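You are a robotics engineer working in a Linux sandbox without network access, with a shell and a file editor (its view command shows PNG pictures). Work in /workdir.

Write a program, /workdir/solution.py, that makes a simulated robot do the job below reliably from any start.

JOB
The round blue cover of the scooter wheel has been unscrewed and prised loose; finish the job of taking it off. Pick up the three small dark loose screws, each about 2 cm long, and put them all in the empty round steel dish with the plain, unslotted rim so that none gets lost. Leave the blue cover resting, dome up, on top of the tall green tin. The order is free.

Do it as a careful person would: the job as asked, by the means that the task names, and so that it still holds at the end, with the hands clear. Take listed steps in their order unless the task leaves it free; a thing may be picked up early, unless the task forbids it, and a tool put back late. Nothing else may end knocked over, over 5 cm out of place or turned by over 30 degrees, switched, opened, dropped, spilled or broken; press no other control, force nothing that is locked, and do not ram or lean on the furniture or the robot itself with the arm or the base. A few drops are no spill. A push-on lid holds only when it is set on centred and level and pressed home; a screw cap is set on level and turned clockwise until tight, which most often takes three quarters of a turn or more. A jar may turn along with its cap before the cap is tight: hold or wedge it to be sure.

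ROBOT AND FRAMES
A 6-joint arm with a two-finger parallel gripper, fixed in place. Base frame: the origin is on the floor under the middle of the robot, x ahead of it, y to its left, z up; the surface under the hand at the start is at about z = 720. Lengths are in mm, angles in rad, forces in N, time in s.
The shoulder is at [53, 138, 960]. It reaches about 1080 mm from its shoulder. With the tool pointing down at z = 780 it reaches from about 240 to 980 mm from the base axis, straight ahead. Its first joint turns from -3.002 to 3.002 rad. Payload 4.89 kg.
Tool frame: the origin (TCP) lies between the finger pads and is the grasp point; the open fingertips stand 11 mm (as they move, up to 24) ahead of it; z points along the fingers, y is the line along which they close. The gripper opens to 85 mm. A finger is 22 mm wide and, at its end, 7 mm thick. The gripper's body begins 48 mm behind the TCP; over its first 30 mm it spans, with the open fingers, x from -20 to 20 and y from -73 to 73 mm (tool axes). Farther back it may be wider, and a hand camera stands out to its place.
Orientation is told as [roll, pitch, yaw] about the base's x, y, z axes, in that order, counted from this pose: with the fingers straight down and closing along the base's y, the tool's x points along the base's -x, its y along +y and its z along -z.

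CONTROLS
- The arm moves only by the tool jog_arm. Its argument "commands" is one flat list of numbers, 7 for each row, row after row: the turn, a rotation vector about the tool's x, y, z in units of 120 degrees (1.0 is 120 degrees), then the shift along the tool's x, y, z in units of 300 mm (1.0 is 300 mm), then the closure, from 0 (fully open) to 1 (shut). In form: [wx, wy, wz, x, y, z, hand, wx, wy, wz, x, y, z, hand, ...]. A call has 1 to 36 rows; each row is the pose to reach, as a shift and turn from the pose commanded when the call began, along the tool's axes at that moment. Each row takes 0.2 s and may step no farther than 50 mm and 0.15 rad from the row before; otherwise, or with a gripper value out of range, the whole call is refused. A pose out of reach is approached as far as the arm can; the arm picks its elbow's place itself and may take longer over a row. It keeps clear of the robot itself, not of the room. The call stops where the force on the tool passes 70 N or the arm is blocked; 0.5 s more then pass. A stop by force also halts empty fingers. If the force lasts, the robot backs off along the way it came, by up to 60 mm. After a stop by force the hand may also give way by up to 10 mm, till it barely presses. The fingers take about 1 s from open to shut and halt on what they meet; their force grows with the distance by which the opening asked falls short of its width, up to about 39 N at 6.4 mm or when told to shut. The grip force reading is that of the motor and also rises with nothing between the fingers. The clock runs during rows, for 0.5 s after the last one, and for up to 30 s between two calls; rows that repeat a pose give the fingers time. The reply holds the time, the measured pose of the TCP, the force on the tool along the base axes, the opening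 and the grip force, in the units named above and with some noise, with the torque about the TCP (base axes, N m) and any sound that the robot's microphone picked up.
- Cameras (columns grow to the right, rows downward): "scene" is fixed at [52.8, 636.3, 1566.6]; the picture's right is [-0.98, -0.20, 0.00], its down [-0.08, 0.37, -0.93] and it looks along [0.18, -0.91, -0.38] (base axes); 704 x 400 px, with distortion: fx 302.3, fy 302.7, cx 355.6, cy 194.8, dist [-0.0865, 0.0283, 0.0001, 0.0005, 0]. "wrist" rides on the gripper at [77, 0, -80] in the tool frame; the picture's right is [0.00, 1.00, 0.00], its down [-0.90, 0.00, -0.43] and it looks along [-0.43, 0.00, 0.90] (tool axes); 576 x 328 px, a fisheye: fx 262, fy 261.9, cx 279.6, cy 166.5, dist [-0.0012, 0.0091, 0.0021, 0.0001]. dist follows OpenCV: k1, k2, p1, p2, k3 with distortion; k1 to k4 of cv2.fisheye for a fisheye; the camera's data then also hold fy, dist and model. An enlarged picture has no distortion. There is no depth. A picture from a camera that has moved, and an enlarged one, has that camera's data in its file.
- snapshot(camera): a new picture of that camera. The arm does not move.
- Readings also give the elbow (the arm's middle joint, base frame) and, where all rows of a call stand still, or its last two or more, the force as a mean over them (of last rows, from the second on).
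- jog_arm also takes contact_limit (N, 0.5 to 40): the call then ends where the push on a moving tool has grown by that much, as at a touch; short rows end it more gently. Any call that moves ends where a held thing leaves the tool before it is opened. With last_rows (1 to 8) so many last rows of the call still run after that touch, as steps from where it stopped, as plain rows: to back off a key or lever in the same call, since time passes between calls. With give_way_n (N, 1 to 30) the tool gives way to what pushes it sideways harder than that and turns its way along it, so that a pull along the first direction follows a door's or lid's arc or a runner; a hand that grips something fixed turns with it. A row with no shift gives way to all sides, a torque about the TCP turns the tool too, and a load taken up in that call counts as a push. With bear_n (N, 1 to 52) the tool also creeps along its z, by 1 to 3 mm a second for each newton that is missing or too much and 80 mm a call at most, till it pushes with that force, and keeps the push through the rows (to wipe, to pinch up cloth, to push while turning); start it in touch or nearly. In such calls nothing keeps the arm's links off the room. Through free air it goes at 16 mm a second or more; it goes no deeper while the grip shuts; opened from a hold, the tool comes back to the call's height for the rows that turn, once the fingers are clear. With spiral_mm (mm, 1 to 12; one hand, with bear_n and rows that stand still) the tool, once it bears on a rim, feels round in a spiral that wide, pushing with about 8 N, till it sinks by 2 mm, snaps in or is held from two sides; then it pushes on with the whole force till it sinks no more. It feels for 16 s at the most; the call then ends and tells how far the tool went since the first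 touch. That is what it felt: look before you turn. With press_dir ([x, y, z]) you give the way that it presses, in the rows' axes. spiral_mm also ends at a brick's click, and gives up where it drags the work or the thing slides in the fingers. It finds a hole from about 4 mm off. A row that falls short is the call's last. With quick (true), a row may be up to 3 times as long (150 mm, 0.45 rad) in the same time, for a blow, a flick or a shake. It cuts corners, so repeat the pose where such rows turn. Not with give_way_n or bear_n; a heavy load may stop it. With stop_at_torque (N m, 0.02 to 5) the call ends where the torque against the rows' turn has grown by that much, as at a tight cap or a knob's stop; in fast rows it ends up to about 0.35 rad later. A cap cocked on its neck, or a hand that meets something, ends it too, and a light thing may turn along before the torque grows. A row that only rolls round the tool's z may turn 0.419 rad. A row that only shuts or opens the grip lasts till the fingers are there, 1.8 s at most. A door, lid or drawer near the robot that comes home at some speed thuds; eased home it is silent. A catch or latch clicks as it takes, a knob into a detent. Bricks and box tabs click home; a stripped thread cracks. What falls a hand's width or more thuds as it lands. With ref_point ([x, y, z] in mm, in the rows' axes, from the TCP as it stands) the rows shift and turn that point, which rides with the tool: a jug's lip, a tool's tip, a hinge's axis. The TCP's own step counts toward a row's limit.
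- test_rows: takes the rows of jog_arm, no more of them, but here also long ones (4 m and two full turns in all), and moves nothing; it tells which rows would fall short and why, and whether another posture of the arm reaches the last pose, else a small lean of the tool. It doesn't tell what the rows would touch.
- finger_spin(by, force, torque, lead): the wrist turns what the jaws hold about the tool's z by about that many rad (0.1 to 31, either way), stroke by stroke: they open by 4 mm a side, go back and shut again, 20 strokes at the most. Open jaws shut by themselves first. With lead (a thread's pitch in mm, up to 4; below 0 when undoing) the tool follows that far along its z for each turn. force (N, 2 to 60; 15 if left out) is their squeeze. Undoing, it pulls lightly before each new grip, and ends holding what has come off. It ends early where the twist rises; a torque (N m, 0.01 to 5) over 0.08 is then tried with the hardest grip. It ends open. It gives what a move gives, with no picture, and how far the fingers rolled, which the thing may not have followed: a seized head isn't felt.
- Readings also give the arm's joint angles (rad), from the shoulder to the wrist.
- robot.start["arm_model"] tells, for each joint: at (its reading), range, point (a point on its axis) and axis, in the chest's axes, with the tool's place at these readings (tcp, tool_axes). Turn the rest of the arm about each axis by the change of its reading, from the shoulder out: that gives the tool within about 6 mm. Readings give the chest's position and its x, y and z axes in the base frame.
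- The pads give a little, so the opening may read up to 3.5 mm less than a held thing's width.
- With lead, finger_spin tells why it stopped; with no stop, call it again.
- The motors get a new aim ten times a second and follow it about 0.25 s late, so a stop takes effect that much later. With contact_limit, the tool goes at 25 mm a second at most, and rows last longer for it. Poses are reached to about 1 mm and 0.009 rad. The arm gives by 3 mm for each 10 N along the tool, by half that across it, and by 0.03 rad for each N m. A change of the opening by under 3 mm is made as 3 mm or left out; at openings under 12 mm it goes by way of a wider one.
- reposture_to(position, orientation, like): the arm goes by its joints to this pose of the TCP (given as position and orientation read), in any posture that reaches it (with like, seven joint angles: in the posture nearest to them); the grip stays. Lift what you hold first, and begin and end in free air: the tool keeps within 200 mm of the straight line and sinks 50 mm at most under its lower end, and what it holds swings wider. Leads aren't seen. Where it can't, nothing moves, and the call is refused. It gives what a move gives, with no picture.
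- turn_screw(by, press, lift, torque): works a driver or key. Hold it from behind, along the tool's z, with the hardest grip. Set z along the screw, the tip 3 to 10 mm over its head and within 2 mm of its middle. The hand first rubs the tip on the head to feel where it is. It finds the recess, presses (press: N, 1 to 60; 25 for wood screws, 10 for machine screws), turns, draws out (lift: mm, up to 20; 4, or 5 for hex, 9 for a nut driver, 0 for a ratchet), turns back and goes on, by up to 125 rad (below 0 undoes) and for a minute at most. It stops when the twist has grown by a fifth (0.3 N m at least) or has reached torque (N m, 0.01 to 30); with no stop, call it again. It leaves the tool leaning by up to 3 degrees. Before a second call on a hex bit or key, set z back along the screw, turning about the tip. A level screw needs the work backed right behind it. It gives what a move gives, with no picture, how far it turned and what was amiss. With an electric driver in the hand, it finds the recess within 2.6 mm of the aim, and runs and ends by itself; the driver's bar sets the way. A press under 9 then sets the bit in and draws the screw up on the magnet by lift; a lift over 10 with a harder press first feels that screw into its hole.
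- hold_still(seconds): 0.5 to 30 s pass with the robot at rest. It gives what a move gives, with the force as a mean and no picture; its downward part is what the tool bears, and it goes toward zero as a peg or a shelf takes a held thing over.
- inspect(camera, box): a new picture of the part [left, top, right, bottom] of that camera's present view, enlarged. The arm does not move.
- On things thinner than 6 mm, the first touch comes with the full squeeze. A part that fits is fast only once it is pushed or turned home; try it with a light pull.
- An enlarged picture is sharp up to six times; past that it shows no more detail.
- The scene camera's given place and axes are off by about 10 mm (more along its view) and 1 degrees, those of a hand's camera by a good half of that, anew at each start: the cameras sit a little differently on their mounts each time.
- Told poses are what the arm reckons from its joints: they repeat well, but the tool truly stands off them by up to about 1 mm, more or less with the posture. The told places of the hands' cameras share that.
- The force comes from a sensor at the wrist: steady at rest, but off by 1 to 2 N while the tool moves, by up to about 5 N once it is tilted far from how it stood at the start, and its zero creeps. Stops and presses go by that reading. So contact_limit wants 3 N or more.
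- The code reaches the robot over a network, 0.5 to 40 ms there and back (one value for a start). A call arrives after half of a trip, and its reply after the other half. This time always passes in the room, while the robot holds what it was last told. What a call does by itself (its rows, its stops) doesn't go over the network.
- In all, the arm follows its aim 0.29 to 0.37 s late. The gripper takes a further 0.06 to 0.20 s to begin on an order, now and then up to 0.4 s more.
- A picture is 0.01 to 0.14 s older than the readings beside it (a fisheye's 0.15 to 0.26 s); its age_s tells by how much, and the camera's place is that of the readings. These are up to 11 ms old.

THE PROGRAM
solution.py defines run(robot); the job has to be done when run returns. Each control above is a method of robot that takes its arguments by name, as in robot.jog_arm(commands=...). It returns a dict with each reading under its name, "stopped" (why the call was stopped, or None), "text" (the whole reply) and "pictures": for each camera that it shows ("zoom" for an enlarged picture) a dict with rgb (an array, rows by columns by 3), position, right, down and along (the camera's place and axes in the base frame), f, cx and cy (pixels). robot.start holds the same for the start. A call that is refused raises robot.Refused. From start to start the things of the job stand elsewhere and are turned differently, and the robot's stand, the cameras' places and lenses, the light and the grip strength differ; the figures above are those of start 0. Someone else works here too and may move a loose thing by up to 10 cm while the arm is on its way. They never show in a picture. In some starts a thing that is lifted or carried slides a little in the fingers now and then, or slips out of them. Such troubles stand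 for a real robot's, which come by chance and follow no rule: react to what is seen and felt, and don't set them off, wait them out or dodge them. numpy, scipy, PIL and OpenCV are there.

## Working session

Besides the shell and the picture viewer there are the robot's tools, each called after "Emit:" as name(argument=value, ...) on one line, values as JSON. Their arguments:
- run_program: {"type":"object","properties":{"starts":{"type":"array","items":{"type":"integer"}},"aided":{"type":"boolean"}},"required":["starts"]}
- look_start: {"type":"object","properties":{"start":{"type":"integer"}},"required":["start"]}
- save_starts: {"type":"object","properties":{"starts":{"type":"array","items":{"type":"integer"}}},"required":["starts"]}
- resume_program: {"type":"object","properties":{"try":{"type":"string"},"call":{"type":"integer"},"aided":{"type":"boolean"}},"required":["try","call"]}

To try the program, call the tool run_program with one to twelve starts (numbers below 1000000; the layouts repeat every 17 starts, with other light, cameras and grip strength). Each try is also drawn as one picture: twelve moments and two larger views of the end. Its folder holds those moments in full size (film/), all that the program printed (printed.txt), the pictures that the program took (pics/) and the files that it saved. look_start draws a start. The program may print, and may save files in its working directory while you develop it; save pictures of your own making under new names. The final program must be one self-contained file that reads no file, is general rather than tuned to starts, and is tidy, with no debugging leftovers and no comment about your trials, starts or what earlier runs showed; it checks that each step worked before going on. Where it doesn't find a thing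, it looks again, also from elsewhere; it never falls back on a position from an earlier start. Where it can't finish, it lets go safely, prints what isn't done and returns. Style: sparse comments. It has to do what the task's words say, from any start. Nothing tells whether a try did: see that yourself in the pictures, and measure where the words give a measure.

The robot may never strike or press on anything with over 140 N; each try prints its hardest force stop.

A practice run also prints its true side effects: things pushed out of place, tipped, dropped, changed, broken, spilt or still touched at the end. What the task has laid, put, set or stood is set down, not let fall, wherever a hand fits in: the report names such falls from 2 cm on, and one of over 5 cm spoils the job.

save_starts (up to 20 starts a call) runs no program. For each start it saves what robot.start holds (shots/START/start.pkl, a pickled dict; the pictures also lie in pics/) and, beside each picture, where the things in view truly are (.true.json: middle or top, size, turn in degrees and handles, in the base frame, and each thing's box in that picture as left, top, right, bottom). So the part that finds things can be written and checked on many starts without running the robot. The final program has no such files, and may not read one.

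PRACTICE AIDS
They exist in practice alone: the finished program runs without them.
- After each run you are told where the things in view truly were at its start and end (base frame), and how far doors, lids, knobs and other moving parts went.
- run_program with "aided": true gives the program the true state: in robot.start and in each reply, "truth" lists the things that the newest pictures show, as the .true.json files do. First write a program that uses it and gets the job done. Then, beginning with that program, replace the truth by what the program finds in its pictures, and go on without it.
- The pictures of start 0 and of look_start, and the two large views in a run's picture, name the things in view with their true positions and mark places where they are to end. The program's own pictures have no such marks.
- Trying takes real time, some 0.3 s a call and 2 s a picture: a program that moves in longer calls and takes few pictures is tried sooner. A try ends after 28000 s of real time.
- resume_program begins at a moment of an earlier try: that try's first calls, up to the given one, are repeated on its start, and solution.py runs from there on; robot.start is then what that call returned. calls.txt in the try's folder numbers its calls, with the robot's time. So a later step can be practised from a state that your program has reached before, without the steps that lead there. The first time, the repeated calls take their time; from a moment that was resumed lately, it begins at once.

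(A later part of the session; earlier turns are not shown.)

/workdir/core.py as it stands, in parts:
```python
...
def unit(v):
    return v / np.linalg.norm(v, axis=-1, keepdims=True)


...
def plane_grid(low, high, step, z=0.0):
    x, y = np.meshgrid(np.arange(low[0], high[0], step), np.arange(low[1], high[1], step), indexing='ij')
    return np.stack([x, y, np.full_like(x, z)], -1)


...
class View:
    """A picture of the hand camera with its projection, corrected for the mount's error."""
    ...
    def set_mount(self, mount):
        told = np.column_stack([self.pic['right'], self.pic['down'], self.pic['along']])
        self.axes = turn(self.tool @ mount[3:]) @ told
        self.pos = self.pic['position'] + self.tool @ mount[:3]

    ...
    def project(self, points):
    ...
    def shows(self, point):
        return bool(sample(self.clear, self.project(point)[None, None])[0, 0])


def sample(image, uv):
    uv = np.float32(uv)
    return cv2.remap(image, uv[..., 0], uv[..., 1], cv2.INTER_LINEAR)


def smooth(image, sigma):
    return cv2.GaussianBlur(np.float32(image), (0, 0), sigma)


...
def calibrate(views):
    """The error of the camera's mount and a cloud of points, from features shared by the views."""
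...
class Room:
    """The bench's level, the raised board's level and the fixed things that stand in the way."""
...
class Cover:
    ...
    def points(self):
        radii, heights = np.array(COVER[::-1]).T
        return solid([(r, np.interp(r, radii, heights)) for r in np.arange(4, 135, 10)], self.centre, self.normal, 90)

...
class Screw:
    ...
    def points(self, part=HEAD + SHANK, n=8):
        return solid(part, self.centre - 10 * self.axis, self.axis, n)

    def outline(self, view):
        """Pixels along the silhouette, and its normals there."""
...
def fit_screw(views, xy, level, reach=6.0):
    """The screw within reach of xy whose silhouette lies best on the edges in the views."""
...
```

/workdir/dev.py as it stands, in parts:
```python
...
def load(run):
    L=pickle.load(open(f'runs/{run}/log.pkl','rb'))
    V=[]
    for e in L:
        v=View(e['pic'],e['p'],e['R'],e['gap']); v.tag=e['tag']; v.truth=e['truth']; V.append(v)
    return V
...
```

View /workdir/v/a.png

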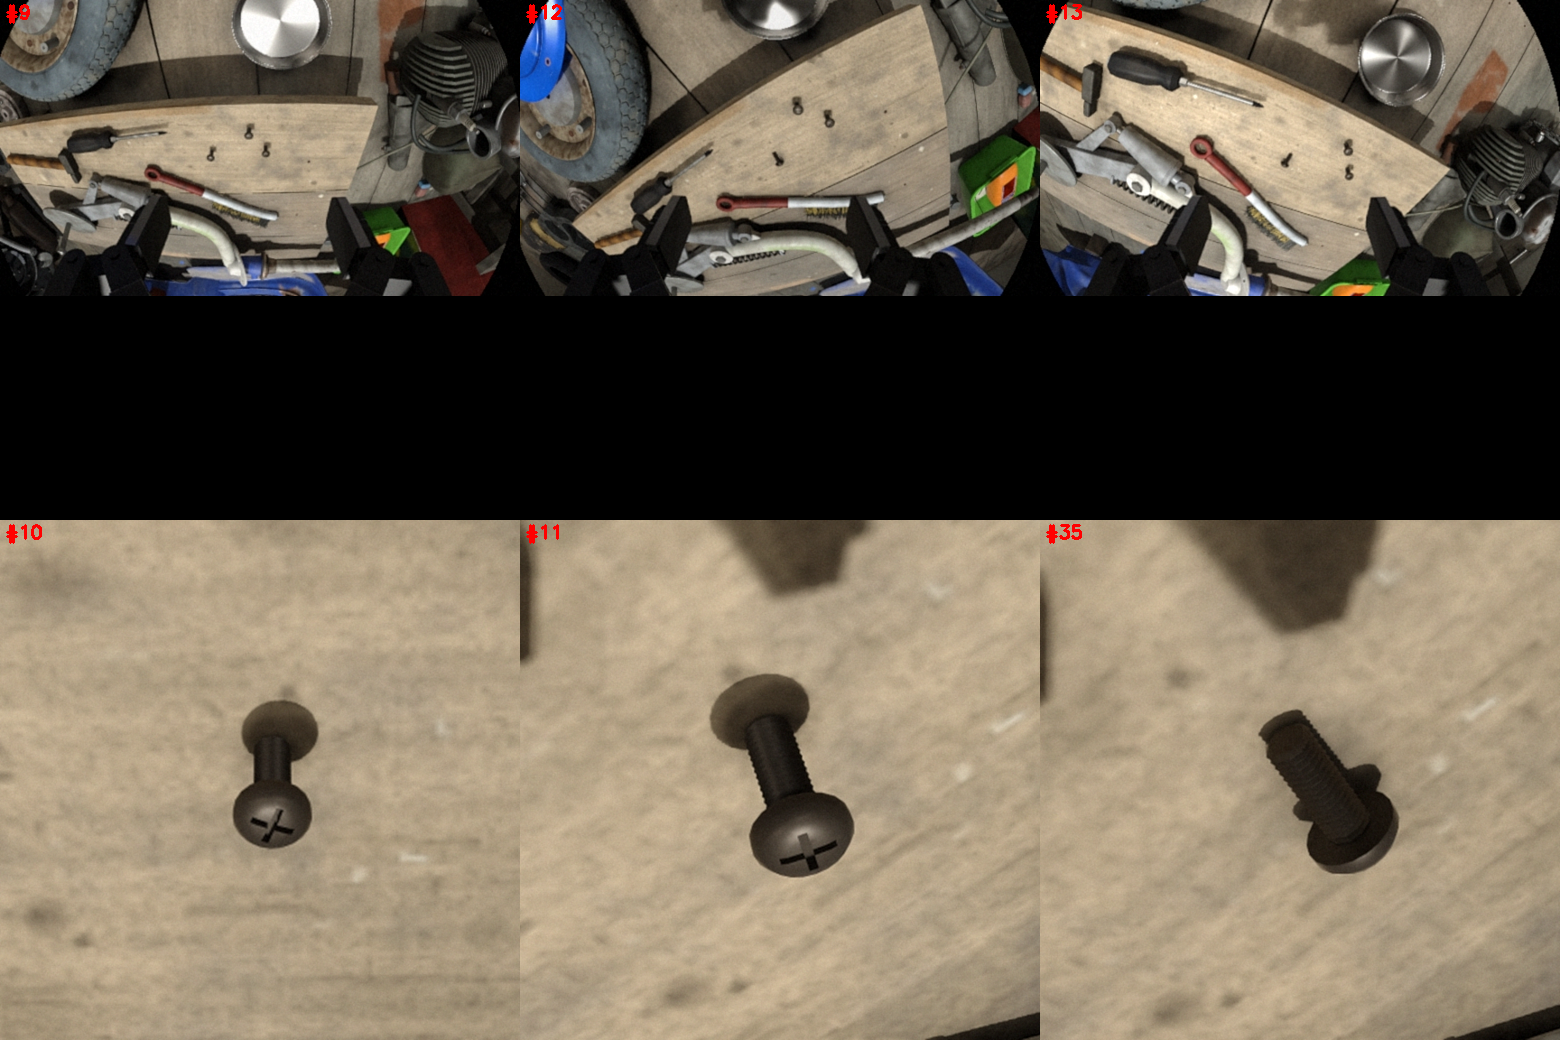

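View /workdir/v/b.png

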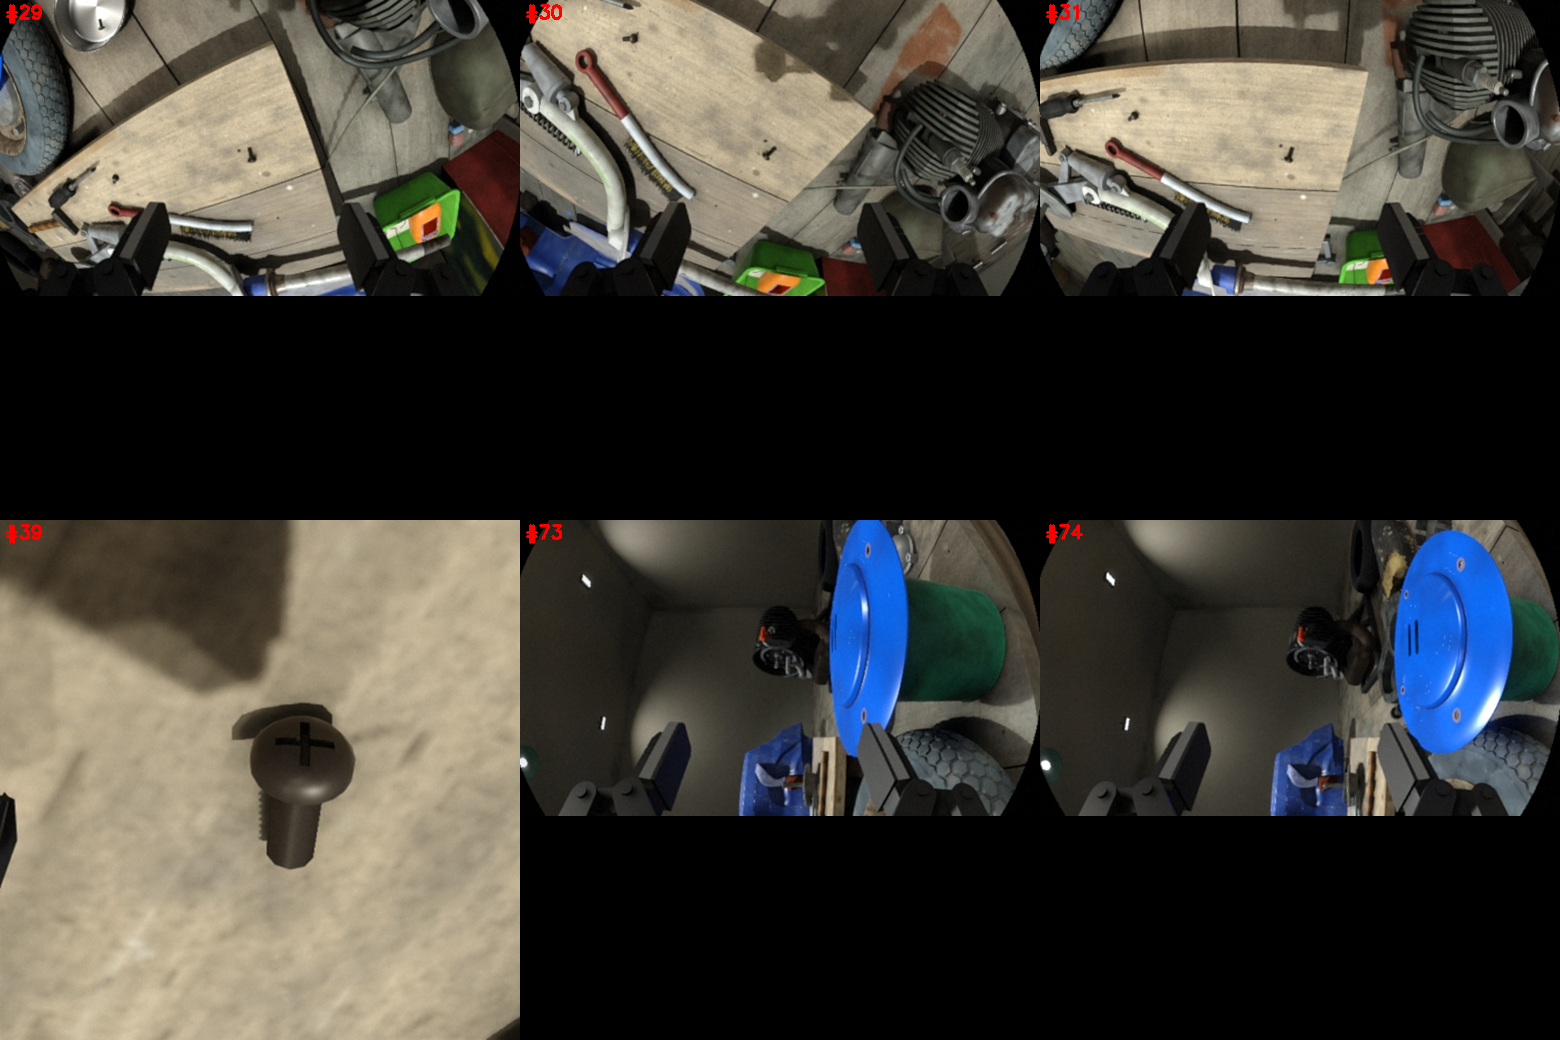

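View /workdir/v/c.png

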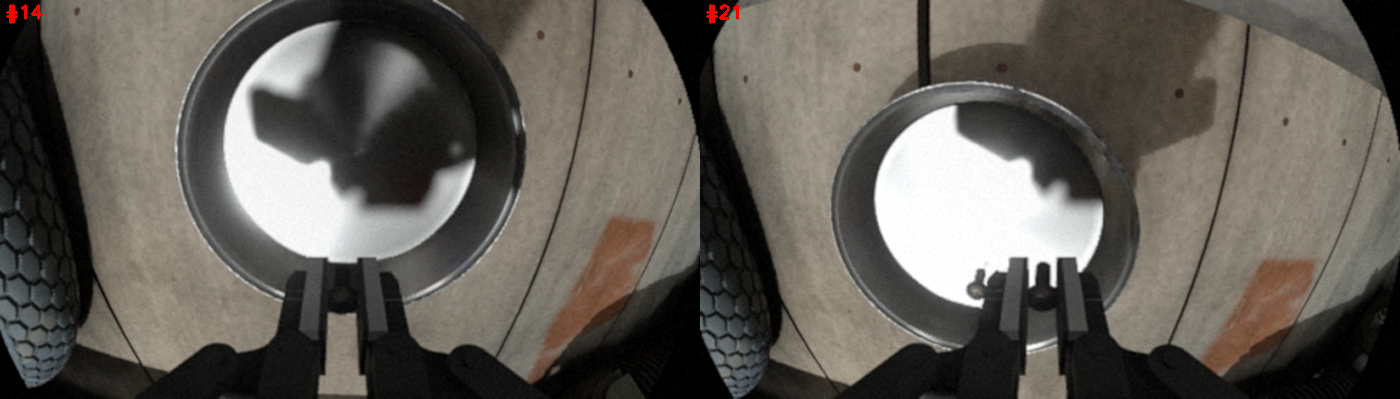

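```bash
cd /workdir && cat > off.py <<'E'
import pickle, numpy as np, cv2, sys, os
from PIL import Image
import importlib.util
def load_sol():
    src=open('core.py').read()+open('job.py').read()
    import types
    m=types.ModuleType('sol'); m.note=lambda *a: None
    exec(compile(src,'sol','exec'),m.__dict__); return m
S=load_sol()
def log(run): return pickle.load(open(f'runs/{run}/log.pkl','rb'))
def view(e,mount=None): return S.View(e['pic'],e['p'],e['R'],e['gap'],e['mount'] if mount is None else mount)
def survey(run):
    f=f'cache/{run}.pkl'; os.makedirs('cache',exist_ok=True)
    L=log(run); V=[view(e) for e in L[1:10]]
    if not os.path.exists(f):
        pickle.dump(S.calibrate(V),open(f,'wb'))
    mount,cloud=pickle.load(open(f,'rb'))
    for v in V: v.set_mount(mount)
    return L,V,mount,cloud
def ortho(V,z,low,high,step=1.0):
    g=S.plane_grid(low,high,step,z); t=0;w=0
    for v in V:
        uv=v.project(g); s=S.sample(v.clear,uv)*np.clip(S.unit(v.pos-g)[...,2],0,1)**8
        t=t+S.sample(v.rgb,uv)*s[...,None]; w=w+s
    return np.uint8(t/(w[...,None]+1e-9))
E
cat > t1.py <<'E'
from off import *
ims=[]
for run in ['007_start4','007_start7','007_start1','007_start3']:
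    L,V,mount,cloud=survey(run)
    room=S.Room(V,cloud); top=room.levels[0]
    low,high=(740,-330),(1140,330)
    im=np.ascontiguousarray(ortho(V,top,low,high,0.85))
    P=room.points; P=P[(P[:,2]>top+14)]
    sp=S.cKDTree(cloud).query(P)[0]<1e-6
    for p,s in zip(P,sp):
        c=cv2.applyColorMap(np.uint8([[min(255,(p[2]-top)*4)]]),cv2.COLORMAP_JET)[0,0][::-1].tolist()
        cv2.circle(im,(int((p[1]-low[1])/.85),int((p[0]-low[0])/.85)),4 if s else 2,c,1 if s else -1)
    ims.append(im)
Image.fromarray(np.vstack([np.hstack(ims[:2]),np.hstack(ims[2:])])).save('v/a.png')
E
python3 t1.py
```

```text
(no output)
```

View /workdir/v/a.png

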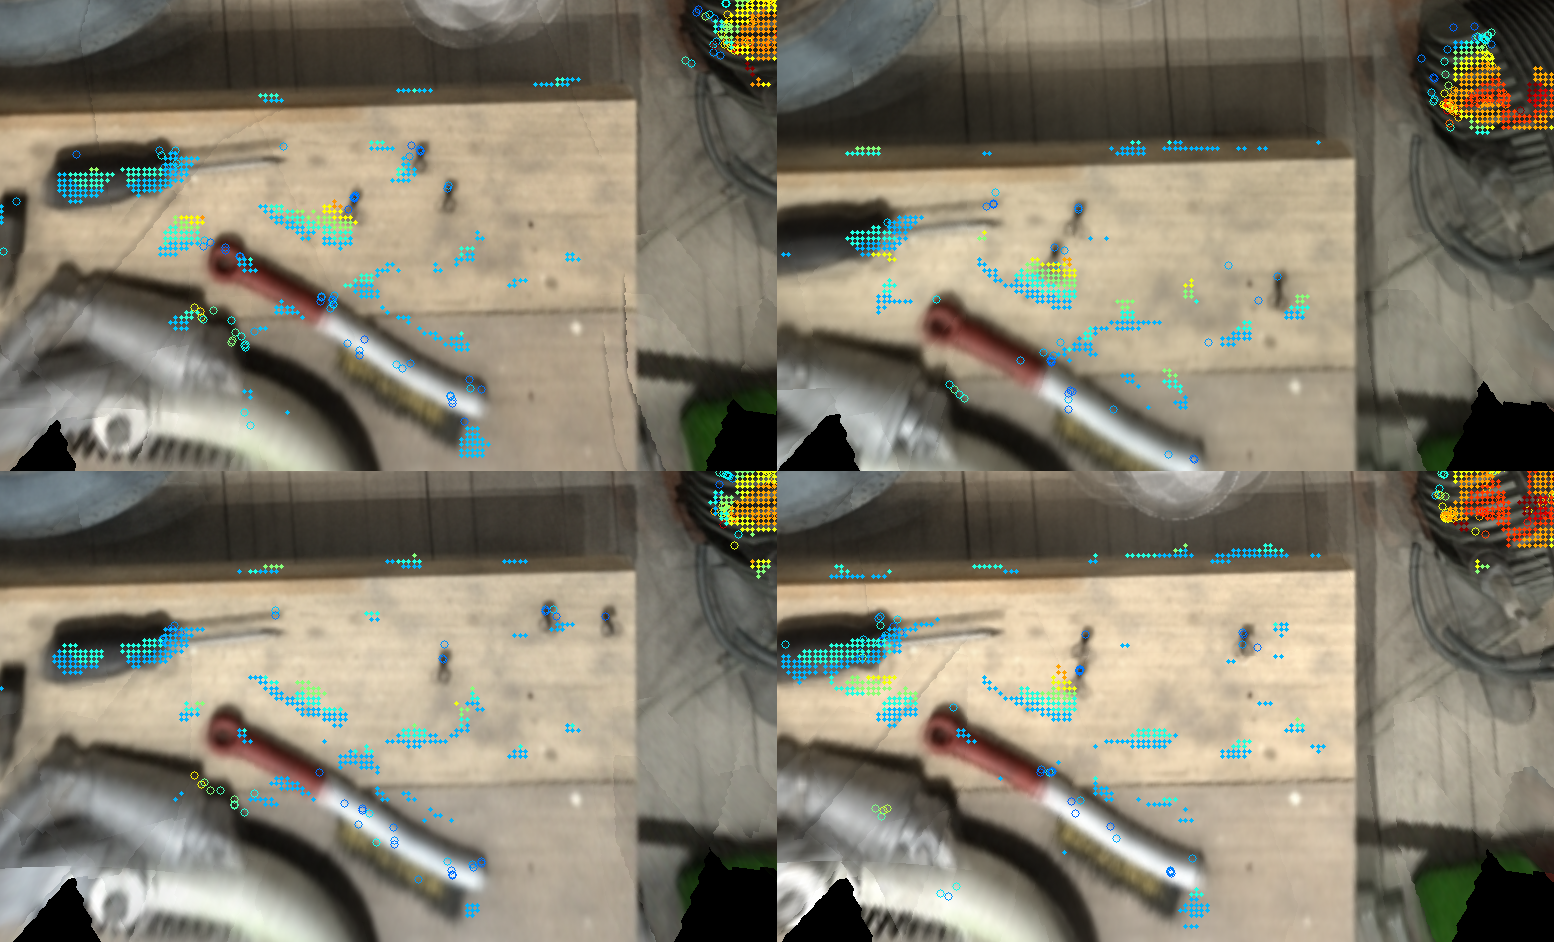

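```bash
cd /workdir && cat > t2.py <<'E'
from off import *
ims=[]
for run,i,xy,lev in [('007_start4',34,(921,-26),851),('007_start4',35,(921,-26),851),('007_start4',22,(921,-29),851),('007_start4',23,(921,-29),851),('007_start7',38,(949,-132),850),('007_start7',39,(949,-132),850),('007_start7',27,(989,86),850),('007_start7',28,(989,86),850)]:
    L=log(run); v=view(L[i])
    s=S.fit_screw([v],xy,lev,9.0)
    im=v.rgb.copy(); c=v.project(s.centre); k=np.linalg.norm(v.project(s.centre+v.axes[:,0]*18)-c)
    z=190/k; M=np.array([[z,0,190-z*c[0]],[0,z,190-z*c[1]]])
    im=cv2.warpAffine(np.uint8(255*(im/255)**.7),M,(380,380),flags=cv2.INTER_CUBIC)
    for p in s.outline(v)[0]: cv2.circle(im,tuple(np.int32(M@np.r_[p,1])),1,(0,255,0),-1)
    cv2.putText(im,f'#{i} {s.centre[:2].round(1)} {s.heading and round(s.heading,2)} {s.score:.2f}',(3,15),0,.5,(255,0,0),1)
    ims.append(im); print(v.rgb.shape, S.unit(s.centre-v.pos).round(2), np.linalg.norm(s.centre-v.pos))
Image.fromarray(np.vstack([np.hstack(ims[:4]),np.hstack(ims[4:])])).save('v/a.png')
E
python3 t2.py
```

```text
(576, 576, 3) [ 0.59 -0.01 -0.8 ] 299.0048422641682
(576, 576, 3) [ 0.68 -0.3  -0.67] 178.29948466010575
(576, 576, 3) [ 0.6  -0.02 -0.8 ] 293.8324051876536
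(576, 576, 3) [ 0.24 -0.61 -0.75] 179.45742937718495
(576, 576, 3) [ 0.59 -0.09 -0.81] 297.8767885708445
(576, 576, 3) [ 0.5  -0.44 -0.75] 174.45676200084026
(576, 576, 3) [ 0.59  0.05 -0.8 ] 298.96950389978224
(576, 576, 3) [ 0.62 -0.07 -0.78] 160.03892929531597
```

View /workdir/v/a.png

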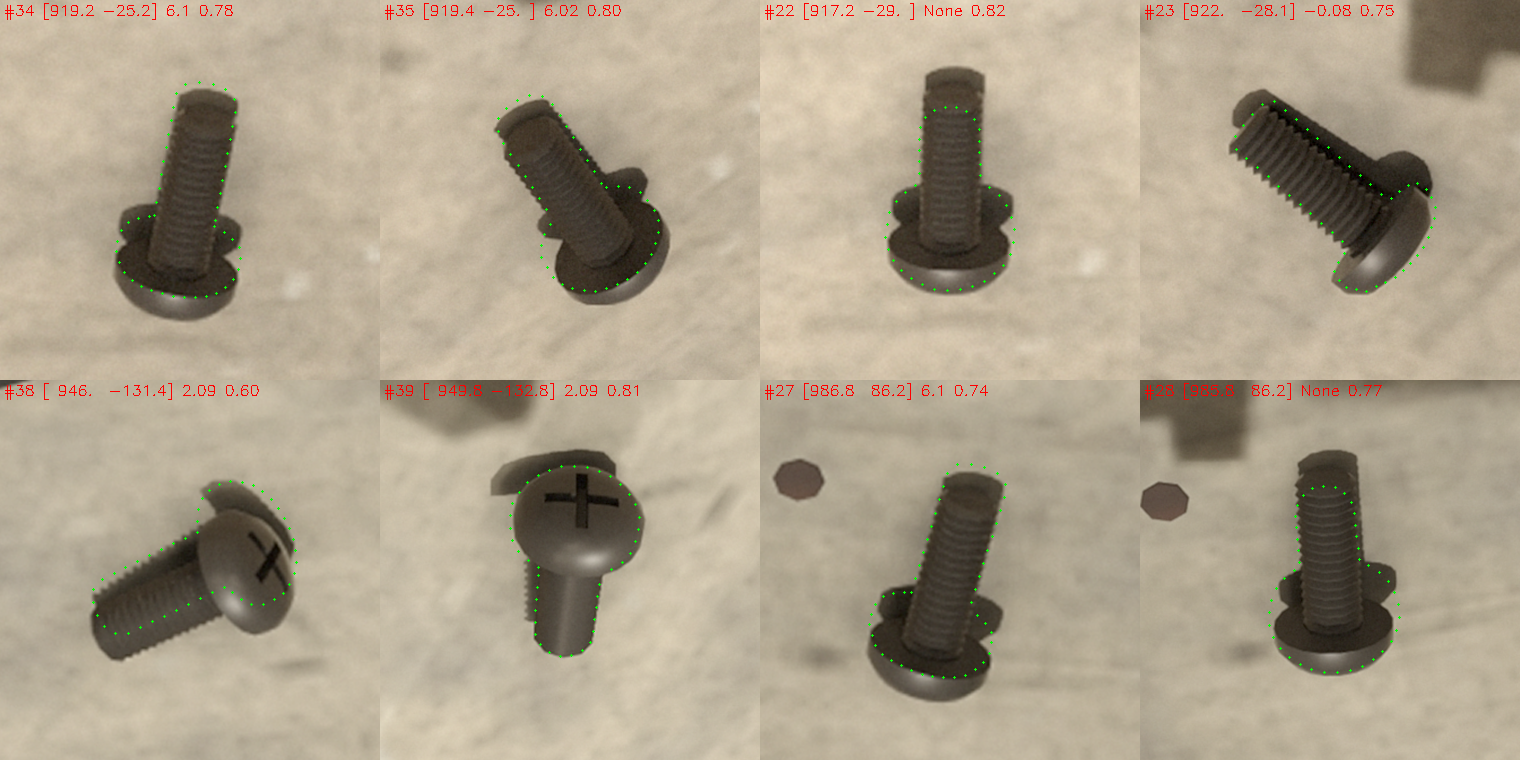

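```bash
cd /workdir && cat > t3.py <<'E'
from off import *
def clutter_near(views, centre, level, R=75):
    grid = S.plane_grid(centre[:2] - R, centre[:2] + R, 3.0, level)
    stack = np.concatenate([grid + height * S.UP for height in (0, 5, 12, 19, 26)])
    filled = np.ones(stack.shape[:2], bool)
    for view in views:
        if view.shows(centre) and S.unit(view.pos - centre)[2] > 0.6:
            uv = view.project(stack)
            colour, seen = S.sample(S.smooth(np.log(view.rgb + 12.0), 0.6), uv), S.sample(view.clear, uv) > 0
            off = colour - np.median(colour[seen], 0)
            filled &= ~seen | (abs(off).max(-1) + np.ptp(off, axis=-1) > 0.35)
    return stack[filled & (stack[..., 2] > level)]
ims=[]
for run in ['007_start4','007_start7','007_start1','007_start3']:
    L,V,mount,cloud=survey(run)
    room=S.Room(V,cloud); top=room.levels[0]
    low,high=(740,-330),(1140,330)
    im=np.ascontiguousarray(ortho(V,top,low,high,0.85))
    B=room.points[abs(room.points[:,2]-top)<14]
    for p in B: cv2.circle(im,(int((p[1]-low[1])/.85),int((p[0]-low[0])/.85)),1,(255,0,255),-1)
    P=np.vstack([clutter_near(V,np.array([x,y,top]),top) for x in (880,1030) for y in (-190,-40,110)])
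    for p in P[np.argsort(P[:,2])]:
        c=cv2.applyColorMap(np.uint8([[min(255,(p[2]-top)*9)]]),cv2.COLORMAP_JET)[0,0][::-1].tolist()
        cv2.circle(im,(int((p[1]-low[1])/.85),int((p[0]-low[0])/.85)),1,c,-1)
    ims.append(im)
Image.fromarray(np.vstack([np.hstack(ims[:2]),np.hstack(ims[2:])])).save('v/a.png')
E
python3 t3.py
```

```text
(no output)
```

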